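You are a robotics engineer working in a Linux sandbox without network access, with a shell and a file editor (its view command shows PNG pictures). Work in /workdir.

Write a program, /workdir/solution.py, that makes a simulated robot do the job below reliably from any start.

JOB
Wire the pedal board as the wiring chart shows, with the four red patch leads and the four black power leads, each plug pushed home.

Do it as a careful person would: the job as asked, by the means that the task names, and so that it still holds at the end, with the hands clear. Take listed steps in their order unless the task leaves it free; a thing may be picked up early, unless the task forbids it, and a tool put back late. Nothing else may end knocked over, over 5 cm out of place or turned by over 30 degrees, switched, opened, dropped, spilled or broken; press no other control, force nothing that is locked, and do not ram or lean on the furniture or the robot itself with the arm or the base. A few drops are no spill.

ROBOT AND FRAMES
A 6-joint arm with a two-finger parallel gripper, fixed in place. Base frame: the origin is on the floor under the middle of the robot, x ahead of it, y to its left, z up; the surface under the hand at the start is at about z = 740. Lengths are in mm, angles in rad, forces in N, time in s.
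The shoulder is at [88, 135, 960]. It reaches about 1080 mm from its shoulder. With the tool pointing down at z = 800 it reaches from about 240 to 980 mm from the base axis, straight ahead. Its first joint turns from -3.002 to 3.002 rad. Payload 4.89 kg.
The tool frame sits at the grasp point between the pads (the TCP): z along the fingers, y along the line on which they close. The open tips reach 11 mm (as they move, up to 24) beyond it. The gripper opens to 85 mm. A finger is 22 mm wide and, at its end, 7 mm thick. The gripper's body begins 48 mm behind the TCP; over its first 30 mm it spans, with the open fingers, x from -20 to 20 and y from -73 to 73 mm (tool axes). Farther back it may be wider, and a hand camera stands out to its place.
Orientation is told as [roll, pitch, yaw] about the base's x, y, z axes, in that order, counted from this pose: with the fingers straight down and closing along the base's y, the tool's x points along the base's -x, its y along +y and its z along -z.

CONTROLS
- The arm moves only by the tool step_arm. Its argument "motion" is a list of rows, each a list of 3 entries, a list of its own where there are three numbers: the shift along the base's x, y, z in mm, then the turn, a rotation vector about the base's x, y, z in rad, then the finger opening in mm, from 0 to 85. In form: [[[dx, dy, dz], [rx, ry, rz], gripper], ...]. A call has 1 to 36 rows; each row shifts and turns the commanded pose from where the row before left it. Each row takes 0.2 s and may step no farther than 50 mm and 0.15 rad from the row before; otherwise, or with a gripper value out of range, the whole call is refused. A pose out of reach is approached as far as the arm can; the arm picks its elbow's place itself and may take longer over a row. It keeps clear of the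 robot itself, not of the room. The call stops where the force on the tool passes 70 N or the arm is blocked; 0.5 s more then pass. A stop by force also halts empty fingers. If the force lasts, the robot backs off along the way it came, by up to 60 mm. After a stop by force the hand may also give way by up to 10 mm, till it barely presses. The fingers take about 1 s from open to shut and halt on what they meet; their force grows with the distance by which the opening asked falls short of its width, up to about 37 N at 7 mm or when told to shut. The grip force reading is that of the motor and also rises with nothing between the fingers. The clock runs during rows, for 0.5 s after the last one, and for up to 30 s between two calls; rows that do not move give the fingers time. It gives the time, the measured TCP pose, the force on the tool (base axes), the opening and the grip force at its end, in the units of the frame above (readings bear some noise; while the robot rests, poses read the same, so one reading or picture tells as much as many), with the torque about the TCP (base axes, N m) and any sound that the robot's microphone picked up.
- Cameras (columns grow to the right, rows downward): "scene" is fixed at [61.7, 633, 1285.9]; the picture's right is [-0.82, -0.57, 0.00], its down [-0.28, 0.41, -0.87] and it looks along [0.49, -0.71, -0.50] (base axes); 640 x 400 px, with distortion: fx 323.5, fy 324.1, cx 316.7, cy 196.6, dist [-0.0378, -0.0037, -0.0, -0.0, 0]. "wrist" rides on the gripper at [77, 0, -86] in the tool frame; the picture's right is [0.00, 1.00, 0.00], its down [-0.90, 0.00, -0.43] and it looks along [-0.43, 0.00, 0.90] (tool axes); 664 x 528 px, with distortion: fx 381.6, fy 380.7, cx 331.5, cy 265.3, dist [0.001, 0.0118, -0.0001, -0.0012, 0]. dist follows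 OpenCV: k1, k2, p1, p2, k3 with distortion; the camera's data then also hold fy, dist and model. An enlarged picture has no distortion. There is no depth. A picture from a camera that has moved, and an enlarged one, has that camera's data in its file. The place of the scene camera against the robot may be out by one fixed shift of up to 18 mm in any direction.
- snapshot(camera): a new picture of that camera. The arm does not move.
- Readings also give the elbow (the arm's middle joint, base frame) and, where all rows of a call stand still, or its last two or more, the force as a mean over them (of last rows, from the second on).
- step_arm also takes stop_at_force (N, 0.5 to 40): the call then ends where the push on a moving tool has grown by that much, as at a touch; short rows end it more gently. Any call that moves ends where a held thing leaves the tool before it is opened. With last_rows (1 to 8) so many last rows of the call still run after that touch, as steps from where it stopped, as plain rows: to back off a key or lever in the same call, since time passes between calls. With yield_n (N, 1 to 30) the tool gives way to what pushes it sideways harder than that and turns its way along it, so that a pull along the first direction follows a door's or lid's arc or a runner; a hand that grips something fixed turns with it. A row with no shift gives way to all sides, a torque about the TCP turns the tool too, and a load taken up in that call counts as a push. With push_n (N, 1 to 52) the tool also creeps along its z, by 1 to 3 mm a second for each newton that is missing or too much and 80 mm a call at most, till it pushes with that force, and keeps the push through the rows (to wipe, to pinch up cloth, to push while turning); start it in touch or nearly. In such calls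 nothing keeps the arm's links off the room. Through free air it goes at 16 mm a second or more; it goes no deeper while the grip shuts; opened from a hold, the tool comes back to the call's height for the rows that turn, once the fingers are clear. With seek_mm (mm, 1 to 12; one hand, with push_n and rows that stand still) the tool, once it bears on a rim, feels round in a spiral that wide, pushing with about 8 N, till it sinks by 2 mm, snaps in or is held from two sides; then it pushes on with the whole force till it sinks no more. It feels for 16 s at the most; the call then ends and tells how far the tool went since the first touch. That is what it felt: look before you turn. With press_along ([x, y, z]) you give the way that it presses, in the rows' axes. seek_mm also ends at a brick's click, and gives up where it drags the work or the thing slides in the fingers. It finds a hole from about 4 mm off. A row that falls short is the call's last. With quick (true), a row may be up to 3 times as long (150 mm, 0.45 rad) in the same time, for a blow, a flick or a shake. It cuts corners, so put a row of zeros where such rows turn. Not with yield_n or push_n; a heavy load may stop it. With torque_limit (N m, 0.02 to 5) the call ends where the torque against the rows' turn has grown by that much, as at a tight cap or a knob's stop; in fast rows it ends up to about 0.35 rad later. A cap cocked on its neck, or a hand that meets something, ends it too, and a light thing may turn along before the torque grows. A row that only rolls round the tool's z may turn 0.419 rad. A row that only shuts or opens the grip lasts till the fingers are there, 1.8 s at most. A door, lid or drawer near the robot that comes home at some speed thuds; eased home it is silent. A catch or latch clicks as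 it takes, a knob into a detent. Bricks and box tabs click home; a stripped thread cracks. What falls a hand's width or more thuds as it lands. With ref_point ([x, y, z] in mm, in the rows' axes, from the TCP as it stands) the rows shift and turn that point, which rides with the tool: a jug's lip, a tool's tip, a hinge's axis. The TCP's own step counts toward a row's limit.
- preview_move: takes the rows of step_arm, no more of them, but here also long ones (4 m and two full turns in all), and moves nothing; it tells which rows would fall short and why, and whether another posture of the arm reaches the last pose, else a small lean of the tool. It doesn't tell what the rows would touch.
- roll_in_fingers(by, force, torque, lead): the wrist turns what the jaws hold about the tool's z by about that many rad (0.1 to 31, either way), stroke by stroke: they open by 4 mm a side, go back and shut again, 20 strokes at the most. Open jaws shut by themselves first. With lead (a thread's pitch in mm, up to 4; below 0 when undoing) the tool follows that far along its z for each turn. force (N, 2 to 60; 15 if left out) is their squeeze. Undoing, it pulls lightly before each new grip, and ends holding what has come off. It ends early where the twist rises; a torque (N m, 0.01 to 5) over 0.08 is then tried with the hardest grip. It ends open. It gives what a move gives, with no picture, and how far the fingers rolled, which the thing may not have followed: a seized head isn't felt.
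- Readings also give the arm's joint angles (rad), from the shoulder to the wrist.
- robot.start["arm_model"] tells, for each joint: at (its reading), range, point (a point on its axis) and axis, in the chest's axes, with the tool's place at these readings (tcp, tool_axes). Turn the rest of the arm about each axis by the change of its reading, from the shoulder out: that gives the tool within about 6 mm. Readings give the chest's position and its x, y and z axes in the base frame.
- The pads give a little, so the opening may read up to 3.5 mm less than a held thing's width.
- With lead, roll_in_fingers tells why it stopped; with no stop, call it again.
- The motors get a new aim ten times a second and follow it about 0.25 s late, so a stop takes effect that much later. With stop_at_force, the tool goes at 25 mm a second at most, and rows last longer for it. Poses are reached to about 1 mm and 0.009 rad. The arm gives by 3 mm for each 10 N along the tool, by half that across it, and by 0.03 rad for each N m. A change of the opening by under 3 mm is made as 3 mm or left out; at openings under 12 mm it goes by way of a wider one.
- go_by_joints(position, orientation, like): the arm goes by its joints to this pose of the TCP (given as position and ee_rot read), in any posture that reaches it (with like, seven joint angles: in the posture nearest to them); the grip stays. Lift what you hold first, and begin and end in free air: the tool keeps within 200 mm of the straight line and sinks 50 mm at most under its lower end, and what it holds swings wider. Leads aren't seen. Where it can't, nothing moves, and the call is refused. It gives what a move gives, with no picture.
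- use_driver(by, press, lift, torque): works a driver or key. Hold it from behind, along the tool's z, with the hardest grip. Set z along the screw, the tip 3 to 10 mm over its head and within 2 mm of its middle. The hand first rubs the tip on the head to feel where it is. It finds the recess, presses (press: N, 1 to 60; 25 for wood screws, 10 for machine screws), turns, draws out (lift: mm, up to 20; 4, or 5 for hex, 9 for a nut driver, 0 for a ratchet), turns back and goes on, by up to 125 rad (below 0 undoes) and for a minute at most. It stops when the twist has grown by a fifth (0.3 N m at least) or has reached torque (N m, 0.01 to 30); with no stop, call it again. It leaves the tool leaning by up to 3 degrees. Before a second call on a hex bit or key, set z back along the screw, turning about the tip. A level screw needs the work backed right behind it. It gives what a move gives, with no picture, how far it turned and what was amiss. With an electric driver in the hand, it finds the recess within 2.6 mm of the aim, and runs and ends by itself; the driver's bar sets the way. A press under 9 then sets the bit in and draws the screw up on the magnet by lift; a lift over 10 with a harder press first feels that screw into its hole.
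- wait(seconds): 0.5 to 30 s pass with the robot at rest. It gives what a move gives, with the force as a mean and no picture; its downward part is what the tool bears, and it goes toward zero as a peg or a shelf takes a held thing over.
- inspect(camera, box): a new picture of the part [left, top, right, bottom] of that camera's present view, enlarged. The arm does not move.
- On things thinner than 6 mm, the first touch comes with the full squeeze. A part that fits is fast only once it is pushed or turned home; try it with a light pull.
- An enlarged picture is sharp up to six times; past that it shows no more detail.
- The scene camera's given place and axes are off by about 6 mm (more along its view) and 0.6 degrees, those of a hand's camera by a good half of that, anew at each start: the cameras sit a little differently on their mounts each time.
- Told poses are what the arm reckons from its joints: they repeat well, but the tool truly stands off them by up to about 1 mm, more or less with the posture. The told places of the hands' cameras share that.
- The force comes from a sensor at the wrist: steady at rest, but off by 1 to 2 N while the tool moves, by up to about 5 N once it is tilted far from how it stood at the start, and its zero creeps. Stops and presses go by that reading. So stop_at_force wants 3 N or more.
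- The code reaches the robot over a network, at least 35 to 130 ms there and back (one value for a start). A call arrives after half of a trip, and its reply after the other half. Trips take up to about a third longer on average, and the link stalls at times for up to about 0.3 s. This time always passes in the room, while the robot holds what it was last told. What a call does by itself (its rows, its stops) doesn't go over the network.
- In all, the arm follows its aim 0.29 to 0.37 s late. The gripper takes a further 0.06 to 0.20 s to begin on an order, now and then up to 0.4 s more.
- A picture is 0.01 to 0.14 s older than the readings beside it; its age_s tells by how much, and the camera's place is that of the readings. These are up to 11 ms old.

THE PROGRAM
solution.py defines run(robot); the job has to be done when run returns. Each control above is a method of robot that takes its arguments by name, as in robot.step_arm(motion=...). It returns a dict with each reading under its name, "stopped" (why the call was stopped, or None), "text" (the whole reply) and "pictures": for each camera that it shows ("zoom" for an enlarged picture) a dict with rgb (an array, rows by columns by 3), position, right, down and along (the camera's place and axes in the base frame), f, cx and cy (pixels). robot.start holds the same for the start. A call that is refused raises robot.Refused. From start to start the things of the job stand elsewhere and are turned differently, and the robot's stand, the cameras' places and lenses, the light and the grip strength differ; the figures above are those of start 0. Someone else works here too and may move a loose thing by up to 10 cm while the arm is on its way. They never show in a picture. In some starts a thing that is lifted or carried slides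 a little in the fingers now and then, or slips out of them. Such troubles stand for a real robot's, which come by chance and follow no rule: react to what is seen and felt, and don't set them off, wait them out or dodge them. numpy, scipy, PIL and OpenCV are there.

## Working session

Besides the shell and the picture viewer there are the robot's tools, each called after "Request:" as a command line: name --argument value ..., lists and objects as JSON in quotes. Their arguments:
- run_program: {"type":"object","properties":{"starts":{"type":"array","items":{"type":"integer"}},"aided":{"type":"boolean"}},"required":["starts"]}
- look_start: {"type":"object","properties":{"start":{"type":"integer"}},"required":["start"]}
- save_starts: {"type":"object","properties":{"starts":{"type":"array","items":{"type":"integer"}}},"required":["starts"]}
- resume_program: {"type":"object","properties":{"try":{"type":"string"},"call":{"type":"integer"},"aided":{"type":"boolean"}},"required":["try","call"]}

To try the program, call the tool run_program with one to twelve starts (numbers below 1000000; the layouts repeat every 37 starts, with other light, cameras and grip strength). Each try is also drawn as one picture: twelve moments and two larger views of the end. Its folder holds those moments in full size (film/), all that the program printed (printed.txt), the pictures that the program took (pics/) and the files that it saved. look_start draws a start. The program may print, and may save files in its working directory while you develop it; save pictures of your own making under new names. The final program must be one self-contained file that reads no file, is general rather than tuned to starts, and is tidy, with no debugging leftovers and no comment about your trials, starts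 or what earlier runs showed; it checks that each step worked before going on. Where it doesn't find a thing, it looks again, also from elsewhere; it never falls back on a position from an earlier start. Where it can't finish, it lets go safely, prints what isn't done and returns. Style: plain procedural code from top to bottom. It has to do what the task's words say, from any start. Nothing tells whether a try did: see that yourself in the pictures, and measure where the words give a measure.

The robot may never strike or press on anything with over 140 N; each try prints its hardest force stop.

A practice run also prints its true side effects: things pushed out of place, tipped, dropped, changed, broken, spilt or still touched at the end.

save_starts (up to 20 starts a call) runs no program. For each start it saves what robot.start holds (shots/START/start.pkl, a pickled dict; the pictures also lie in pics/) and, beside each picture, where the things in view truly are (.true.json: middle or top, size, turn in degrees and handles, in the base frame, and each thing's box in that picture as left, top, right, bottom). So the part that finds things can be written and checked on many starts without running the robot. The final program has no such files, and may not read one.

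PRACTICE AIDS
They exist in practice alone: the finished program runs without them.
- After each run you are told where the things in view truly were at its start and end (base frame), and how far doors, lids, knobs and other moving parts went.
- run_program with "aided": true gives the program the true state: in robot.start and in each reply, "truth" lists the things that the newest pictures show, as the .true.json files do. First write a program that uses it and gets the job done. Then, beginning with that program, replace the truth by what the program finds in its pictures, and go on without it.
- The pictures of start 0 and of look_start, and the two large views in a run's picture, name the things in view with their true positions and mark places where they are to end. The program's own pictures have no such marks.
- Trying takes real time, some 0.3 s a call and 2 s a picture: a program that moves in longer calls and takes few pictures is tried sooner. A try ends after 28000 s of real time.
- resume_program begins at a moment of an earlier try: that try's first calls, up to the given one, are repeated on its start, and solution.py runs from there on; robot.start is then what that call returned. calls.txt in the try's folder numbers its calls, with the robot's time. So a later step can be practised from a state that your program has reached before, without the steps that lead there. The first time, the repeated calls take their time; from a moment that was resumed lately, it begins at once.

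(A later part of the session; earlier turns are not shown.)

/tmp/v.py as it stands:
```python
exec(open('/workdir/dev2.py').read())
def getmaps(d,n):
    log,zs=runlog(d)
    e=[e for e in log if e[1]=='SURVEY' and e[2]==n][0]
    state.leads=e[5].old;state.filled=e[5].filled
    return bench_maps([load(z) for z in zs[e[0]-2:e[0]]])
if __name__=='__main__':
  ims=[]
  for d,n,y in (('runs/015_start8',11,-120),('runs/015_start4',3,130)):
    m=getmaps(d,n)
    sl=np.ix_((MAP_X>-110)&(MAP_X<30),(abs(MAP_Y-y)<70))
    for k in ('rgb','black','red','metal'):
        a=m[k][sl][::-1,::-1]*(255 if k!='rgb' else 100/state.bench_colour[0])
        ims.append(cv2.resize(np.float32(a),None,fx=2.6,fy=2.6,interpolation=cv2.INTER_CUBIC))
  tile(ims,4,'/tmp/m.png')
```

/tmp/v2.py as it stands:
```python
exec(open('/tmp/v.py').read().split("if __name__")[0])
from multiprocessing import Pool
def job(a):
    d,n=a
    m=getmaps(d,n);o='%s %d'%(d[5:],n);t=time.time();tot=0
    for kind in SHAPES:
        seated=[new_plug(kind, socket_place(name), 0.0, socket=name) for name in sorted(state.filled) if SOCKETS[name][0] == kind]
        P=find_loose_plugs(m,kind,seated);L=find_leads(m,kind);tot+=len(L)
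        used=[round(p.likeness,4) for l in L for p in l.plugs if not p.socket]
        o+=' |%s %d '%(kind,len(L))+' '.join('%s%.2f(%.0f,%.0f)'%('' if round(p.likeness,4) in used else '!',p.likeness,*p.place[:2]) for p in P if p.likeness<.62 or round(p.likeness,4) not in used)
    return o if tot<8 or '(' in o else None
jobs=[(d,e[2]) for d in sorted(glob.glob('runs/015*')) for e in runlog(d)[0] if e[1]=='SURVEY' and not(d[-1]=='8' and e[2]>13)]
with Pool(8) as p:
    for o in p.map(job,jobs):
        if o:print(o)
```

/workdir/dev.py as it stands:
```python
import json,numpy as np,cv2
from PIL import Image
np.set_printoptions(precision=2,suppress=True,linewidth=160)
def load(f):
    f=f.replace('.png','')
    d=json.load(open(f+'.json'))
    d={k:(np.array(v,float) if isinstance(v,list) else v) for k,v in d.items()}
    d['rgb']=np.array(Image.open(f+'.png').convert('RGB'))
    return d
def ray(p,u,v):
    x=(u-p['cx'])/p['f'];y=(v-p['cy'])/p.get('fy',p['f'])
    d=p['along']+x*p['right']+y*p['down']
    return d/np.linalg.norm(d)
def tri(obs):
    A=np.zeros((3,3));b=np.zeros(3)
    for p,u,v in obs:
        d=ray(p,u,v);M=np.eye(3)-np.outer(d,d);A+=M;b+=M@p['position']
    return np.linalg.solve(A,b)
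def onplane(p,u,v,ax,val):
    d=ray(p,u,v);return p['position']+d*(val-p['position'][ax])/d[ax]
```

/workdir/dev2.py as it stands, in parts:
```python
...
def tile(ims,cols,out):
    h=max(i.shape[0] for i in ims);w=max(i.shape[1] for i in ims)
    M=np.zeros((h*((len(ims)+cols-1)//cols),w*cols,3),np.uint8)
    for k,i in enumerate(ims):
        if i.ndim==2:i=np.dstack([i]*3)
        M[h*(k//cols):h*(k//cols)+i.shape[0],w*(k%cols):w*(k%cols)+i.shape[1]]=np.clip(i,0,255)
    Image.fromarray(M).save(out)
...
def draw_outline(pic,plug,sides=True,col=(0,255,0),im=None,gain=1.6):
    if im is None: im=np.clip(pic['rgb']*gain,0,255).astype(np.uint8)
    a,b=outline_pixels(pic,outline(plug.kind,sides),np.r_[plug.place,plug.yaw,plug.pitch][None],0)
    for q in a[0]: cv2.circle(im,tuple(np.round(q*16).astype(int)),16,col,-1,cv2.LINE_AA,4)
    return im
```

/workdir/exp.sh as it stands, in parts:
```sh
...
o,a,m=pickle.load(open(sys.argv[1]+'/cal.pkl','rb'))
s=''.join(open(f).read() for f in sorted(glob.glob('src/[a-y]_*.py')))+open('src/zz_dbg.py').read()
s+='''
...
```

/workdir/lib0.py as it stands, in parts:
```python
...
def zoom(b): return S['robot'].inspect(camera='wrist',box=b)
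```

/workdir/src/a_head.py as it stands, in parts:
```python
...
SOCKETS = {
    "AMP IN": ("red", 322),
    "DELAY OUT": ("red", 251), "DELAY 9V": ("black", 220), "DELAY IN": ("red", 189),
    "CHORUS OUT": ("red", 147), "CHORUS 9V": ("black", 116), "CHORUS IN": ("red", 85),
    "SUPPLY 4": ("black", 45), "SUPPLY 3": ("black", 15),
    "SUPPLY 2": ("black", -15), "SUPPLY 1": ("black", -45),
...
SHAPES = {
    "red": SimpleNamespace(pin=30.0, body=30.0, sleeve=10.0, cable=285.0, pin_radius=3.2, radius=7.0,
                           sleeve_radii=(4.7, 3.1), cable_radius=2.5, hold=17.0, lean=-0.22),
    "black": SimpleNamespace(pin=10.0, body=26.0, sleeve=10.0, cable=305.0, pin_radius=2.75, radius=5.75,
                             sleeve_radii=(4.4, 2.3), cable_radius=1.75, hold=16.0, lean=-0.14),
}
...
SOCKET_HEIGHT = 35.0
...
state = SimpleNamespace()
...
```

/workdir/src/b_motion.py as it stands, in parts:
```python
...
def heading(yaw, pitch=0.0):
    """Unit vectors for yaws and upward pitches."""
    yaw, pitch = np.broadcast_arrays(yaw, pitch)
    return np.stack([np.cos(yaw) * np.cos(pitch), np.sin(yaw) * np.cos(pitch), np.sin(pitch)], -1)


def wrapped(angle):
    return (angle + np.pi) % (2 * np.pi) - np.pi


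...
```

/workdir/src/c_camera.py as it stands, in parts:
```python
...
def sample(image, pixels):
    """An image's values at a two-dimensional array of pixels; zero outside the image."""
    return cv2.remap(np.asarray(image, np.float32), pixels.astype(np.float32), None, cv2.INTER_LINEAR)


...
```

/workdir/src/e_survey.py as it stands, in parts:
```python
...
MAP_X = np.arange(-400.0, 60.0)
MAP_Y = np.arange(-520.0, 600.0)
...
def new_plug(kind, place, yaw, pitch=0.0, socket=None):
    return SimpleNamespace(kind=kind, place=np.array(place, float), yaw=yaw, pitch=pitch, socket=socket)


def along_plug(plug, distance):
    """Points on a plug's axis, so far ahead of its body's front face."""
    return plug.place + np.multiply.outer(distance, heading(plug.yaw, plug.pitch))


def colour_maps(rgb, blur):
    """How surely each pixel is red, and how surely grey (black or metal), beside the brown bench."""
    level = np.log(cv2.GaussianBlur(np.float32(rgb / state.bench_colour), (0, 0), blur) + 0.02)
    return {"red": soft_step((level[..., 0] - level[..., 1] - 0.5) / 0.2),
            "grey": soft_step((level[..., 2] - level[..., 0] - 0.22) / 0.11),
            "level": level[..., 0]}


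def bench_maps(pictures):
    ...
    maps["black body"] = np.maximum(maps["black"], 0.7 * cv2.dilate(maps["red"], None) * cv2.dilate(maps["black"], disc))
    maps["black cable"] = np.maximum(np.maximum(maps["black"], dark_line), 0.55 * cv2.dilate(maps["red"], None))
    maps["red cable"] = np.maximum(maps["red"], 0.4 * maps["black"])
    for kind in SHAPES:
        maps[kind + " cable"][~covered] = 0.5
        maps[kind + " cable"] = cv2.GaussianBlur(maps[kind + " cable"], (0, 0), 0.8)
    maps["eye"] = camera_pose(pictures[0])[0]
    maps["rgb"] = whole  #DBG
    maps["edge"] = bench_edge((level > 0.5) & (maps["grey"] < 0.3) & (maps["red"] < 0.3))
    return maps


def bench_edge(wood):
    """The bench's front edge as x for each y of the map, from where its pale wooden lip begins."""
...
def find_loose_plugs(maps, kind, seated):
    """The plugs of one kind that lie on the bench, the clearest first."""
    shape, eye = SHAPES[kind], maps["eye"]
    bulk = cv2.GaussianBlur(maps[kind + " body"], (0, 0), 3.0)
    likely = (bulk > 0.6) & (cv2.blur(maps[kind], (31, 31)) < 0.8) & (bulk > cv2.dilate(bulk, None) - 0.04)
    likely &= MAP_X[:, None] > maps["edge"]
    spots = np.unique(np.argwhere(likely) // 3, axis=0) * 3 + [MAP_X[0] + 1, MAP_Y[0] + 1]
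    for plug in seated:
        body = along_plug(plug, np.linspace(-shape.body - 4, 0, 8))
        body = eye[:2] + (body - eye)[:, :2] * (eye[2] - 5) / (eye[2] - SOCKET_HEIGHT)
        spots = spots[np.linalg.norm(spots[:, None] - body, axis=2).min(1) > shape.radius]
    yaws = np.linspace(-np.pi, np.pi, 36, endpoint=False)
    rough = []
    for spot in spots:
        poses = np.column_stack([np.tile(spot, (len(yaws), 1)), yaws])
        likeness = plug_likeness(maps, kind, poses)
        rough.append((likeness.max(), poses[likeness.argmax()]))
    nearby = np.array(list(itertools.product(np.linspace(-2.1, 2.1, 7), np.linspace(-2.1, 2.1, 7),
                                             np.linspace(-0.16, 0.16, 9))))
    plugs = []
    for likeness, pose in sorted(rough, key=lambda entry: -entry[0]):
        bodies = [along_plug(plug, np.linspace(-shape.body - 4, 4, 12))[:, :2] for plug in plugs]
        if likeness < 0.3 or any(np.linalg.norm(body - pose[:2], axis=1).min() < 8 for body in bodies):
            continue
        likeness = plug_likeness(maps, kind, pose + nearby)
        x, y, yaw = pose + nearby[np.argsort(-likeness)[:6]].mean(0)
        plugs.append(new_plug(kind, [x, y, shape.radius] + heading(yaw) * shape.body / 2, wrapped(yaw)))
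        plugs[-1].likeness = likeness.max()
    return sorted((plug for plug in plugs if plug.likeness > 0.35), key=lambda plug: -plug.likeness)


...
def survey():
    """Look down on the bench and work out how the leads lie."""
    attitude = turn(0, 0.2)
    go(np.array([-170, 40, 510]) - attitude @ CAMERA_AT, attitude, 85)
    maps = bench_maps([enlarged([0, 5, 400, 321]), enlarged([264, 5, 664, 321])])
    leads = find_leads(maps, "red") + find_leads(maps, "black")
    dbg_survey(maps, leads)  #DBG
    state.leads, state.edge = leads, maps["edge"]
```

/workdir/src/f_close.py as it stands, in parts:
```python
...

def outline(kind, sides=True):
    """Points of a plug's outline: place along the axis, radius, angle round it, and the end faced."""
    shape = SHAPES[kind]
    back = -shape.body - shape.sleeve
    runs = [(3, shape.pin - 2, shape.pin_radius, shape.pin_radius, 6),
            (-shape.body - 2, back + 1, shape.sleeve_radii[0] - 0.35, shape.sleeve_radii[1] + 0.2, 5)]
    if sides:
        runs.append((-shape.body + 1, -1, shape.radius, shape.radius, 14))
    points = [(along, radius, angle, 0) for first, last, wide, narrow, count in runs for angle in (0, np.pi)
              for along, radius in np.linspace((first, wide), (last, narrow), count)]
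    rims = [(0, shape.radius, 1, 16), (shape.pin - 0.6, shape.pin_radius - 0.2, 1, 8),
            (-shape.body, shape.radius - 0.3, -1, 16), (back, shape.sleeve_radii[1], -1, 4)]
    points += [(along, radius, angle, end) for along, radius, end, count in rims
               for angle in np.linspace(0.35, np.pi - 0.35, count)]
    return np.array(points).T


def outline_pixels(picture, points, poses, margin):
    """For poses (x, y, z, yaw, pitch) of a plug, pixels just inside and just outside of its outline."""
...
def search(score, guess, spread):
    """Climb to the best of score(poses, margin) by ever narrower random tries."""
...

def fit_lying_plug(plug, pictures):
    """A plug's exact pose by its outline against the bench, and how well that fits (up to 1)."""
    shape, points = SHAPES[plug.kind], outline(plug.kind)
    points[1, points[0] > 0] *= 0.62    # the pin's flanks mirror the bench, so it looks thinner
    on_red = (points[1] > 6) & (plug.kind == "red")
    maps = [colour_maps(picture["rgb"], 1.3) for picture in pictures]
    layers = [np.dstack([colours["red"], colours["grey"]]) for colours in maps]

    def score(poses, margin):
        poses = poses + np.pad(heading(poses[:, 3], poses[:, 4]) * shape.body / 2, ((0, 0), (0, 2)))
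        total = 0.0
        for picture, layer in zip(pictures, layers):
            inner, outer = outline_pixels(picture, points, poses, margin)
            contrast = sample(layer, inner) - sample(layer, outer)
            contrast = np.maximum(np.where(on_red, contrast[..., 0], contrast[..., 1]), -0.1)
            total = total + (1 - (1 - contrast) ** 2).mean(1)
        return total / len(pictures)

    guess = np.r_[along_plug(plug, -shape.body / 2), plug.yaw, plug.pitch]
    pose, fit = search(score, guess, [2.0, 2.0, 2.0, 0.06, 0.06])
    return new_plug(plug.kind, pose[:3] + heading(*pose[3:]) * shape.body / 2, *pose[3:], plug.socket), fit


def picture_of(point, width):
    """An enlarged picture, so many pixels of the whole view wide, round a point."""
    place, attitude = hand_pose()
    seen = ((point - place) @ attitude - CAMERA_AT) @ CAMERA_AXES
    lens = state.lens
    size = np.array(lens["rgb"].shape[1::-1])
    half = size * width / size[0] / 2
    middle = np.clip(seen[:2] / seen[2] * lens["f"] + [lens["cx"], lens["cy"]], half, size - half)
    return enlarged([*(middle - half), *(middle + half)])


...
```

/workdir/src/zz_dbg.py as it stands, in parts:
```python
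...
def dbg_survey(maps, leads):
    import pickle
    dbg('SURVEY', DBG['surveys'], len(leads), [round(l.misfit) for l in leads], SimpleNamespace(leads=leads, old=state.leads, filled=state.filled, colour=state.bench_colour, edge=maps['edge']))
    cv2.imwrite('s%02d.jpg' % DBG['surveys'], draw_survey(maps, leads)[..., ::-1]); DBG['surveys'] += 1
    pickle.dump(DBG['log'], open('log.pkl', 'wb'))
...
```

```bash
cd /workdir && python - <<'E'
s=open('src/e_survey.py').read()
s=s.replace("if likeness < 0.3 or any","if likeness < 0.38 or any").replace("plug.likeness > 0.35)","plug.likeness > 0.46)")
s=s.replace('''    maps["edge"] = bench_edge((level > 0.5) & (maps["grey"] < 0.3) & (maps["red"] < 0.3))
''','''    brown = (maps["grey"] < 0.3) & (maps["red"] < 0.3)
    state.front_edge = bench_edge(brown & (level > 0.5))
    state.left_edge = 330 + np.sum((brown & covered)[before_board.any(1)][:, MAP_Y > 330].mean(0) > 0.15)
''')
s=s.replace('''    likely &= MAP_X[:, None] > maps["edge"]
''','''    likely &= (MAP_X[:, None] > state.front_edge) & (MAP_Y < state.left_edge + 30)
''')
s=s.replace("[:11]","[:12]").replace('''state.leads, state.edge = leads, maps["edge"]''','state.leads = leads')
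open('src/e_survey.py','w').write(s)
s=open('src/g_room.py').read().replace('state.edge','state.front_edge');open('src/g_room.py','w').write(s)
s=open('src/zz_dbg.py').read().replace("maps['edge']",'state.front_edge');open('src/zz_dbg.py','w').write(s)
E
sed -i 's/^jobs=.*/jobs=[("runs\/015_start%d"%a,b) for a,b in ((4,3),(8,11),(8,13),(1,0),(7,3),(9,2),(2,13))]/; s/    return o if tot.*/    return o+" edge %d"%state.left_edge/' /tmp/v2.py; time OMP_NUM_THREADS=1 python /tmp/v2.py
```

```text
015_start4 3 |red 4 !0.46(-96,210) |black 4 0.55(-106,210) edge 401
015_start8 11 |red 4 !0.46(-168,-342) |black 4 !0.47(-96,-65) edge 434
015_start8 13 |red 4  |black 4 0.58(-9,-198) !0.48(-95,-65) edge 434
015_start1 0 |red 4 !0.65(-218,420) !0.60(-251,438) !0.55(-273,420) !0.54(-221,437) !0.52(-193,421) !0.47(-171,407) |black 4 !0.65(-201,422) edge 421
015_start7 3 |red 4  |black 4  edge 411
015_start9 2 |red 4  |black 4  edge 441
015_start2 13 |red 4  |black 4  edge 418
real	0m8.108s
user	0m14.374s
sys	0m0.623s
```

```bash
cd /workdir && python - <<'E'
s=open('src/f_close.py').read()
s=s.replace('def outline(kind, sides=True):','def outline(kind):')
s=s.replace('''shape.pin_radius, shape.pin_radius, 6),
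''','''shape.pin_radius, shape.pin_radius, 6),
            (-shape.body + 1, -1, shape.radius, shape.radius, 14),
''').replace('''    if sides:
        runs.append((-shape.body + 1, -1, shape.radius, shape.radius, 14))
''','')
a=s.index('def fit_lying_plug');b=s.index('def picture_of')
s=s[:a]+'''def outline_fit(kind, points, views, poses, margin):
    """How well a plug's outline stands out from the bench in views of (picture, colour maps), up to 1."""
    on_red = (points[1] > 6) & (kind == "red")
    total = 0.0
    for picture, colours in views:
        inner, outer = outline_pixels(picture, points, poses, margin)
        red, grey = (sample(colours[name], inner) - sample(colours[name], outer) for name in ("red", "grey"))
        contrast = np.maximum(np.where(on_red, red, grey), -0.1)
        total = total + (1 - (1 - contrast) ** 2).mean(1)
    return total / len(views)


def fit_lying_plug(plug, pictures):
    """A plug's exact pose by its outline, and how well that fits."""
    half, points = SHAPES[plug.kind].body / 2, outline(plug.kind)
    points[1, points[0] > 0] *= 0.62    # the pin's flanks mirror the bench, so it looks thinner
    views = [(picture, colour_maps(picture["rgb"], 1.3)) for picture in pictures]

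    def score(poses, margin):
        poses = poses + np.pad(heading(poses[:, 3], poses[:, 4]) * half, ((0, 0), (0, 2)))
        return outline_fit(plug.kind, points, views, poses, margin)

    pose, fit = search(score, np.r_[along_plug(plug, -half), plug.yaw, plug.pitch], [2.0, 2.0, 2.0, 0.06, 0.06])
    return new_plug(plug.kind, pose[:3] + heading(*pose[3:]) * half, wrapped(pose[3]), pose[4]), fit


'''+s[b:]
open('src/f_close.py','w').write(s)
s=open('dev2.py').read().replace('outline(plug.kind,sides)','outline(plug.kind)');open('dev2.py','w').write(s)
E
cat > /tmp/v3.py <<'E'
exec(open('/tmp/v.py').read().split("if __name__")[0])
getmaps('runs/015_start1',14)
zs=sorted(glob.glob('runs/019_start1/pics/*zoom.png'));ims=[]
for z,name in zip(zs,['DELAY OUT','DELAY 9V','DELAY IN','SUPPLY 4','SUPPLY 3','SUPPLY 2']*3):
    pic=load(z);kind=SOCKETS[name][0];sh=SHAPES[kind]
    pts=outline(kind);pts=pts[:,pts[0]<-sh.body+10]
    G=np.array(list(itertools.product(np.arange(-sh.pin,3,.25),SOCKETS[name][1]+np.arange(-1.5,1.6,.3),[SOCKET_HEIGHT],[0],[0])))
    col=colour_maps(pic['rgb'],1.3)
    f=outline_fit(kind,pts,[(pic,col)],G,0.5);b=G[f.argmax()]
    pr=f.reshape(-1,11).max(1);i=pr.argmax()
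    print(name,b[:2],'%.2f'%f.max(),pr[max(i-8,0):i+9:2])
    if len(ims)<6: ims+=[cv2.resize(draw_outline(pic,new_plug(kind,b[:3],0.),gain=1.2),None,fx=.6,fy=.6),cv2.resize(col['grey']*255,None,fx=.6,fy=.6)]
tile(ims,4,'/tmp/m.png')
E
python /tmp/v3.py
```

```text
DELAY OUT [-11.75 250.7 ] 0.60 [0.33 0.4  0.51 0.58 0.6  0.53 0.49 0.53 0.55]
DELAY 9V [  0.5 218.5] 0.57 [0.38 0.41 0.46 0.51 0.57 0.57 0.56 0.56 0.53]
DELAY IN [  1.  188.4] 0.61 [0.33 0.38 0.44 0.56 0.61 0.6  0.55 0.51]
SUPPLY 4 [ 1. 45.] 0.66 [0.45 0.52 0.59 0.63 0.66 0.65 0.64 0.61]
SUPPLY 3 [ 1.25 15.6 ] 0.67 [0.45 0.49 0.56 0.64 0.67 0.65 0.62 0.62]
SUPPLY 2 [  1.  -15.3] 0.63 [0.39 0.46 0.54 0.6  0.63 0.61 0.6  0.57]
DELAY OUT [-16.25 250.7 ] 0.45 [0.31 0.29 0.32 0.4  0.45 0.38 0.29 0.28 0.28]
DELAY 9V [  1.25 218.8 ] 0.56 [0.42 0.46 0.51 0.55 0.56 0.53 0.56 0.5 ]
DELAY IN [  1.25 188.4 ] 0.62 [0.38 0.41 0.5  0.61 0.62 0.59 0.53 0.55]
SUPPLY 4 [ 1.25 45.  ] 0.65 [0.5  0.56 0.62 0.64 0.65 0.64 0.65 0.54]
SUPPLY 3 [-0.75 14.7 ] 0.67 [0.52 0.58 0.62 0.66 0.67 0.62 0.59 0.53 0.48]
SUPPLY 2 [  1.  -15.3] 0.63 [0.4  0.49 0.55 0.6  0.63 0.62 0.6  0.56]
DELAY OUT [ -9.5 250.7] 0.67 [0.37 0.43 0.59 0.63 0.67 0.57 0.58 0.57 0.5 ]
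DELAY 9V [  1.25 218.8 ] 0.58 [0.41 0.47 0.51 0.56 0.58 0.56 0.55 0.49]
DELAY IN [  1.5 188.4] 0.63 [0.41 0.45 0.6  0.62 0.63 0.56 0.53]
SUPPLY 4 [ 1. 45.] 0.65 [0.43 0.5  0.57 0.62 0.65 0.64 0.64 0.64]
SUPPLY 3 [ 1.  14.7] 0.66 [0.42 0.49 0.58 0.62 0.66 0.66 0.64 0.62]
SUPPLY 2 [  1.25 -15.6 ] 0.64 [0.45 0.52 0.56 0.63 0.64 0.61 0.59 0.56]
```

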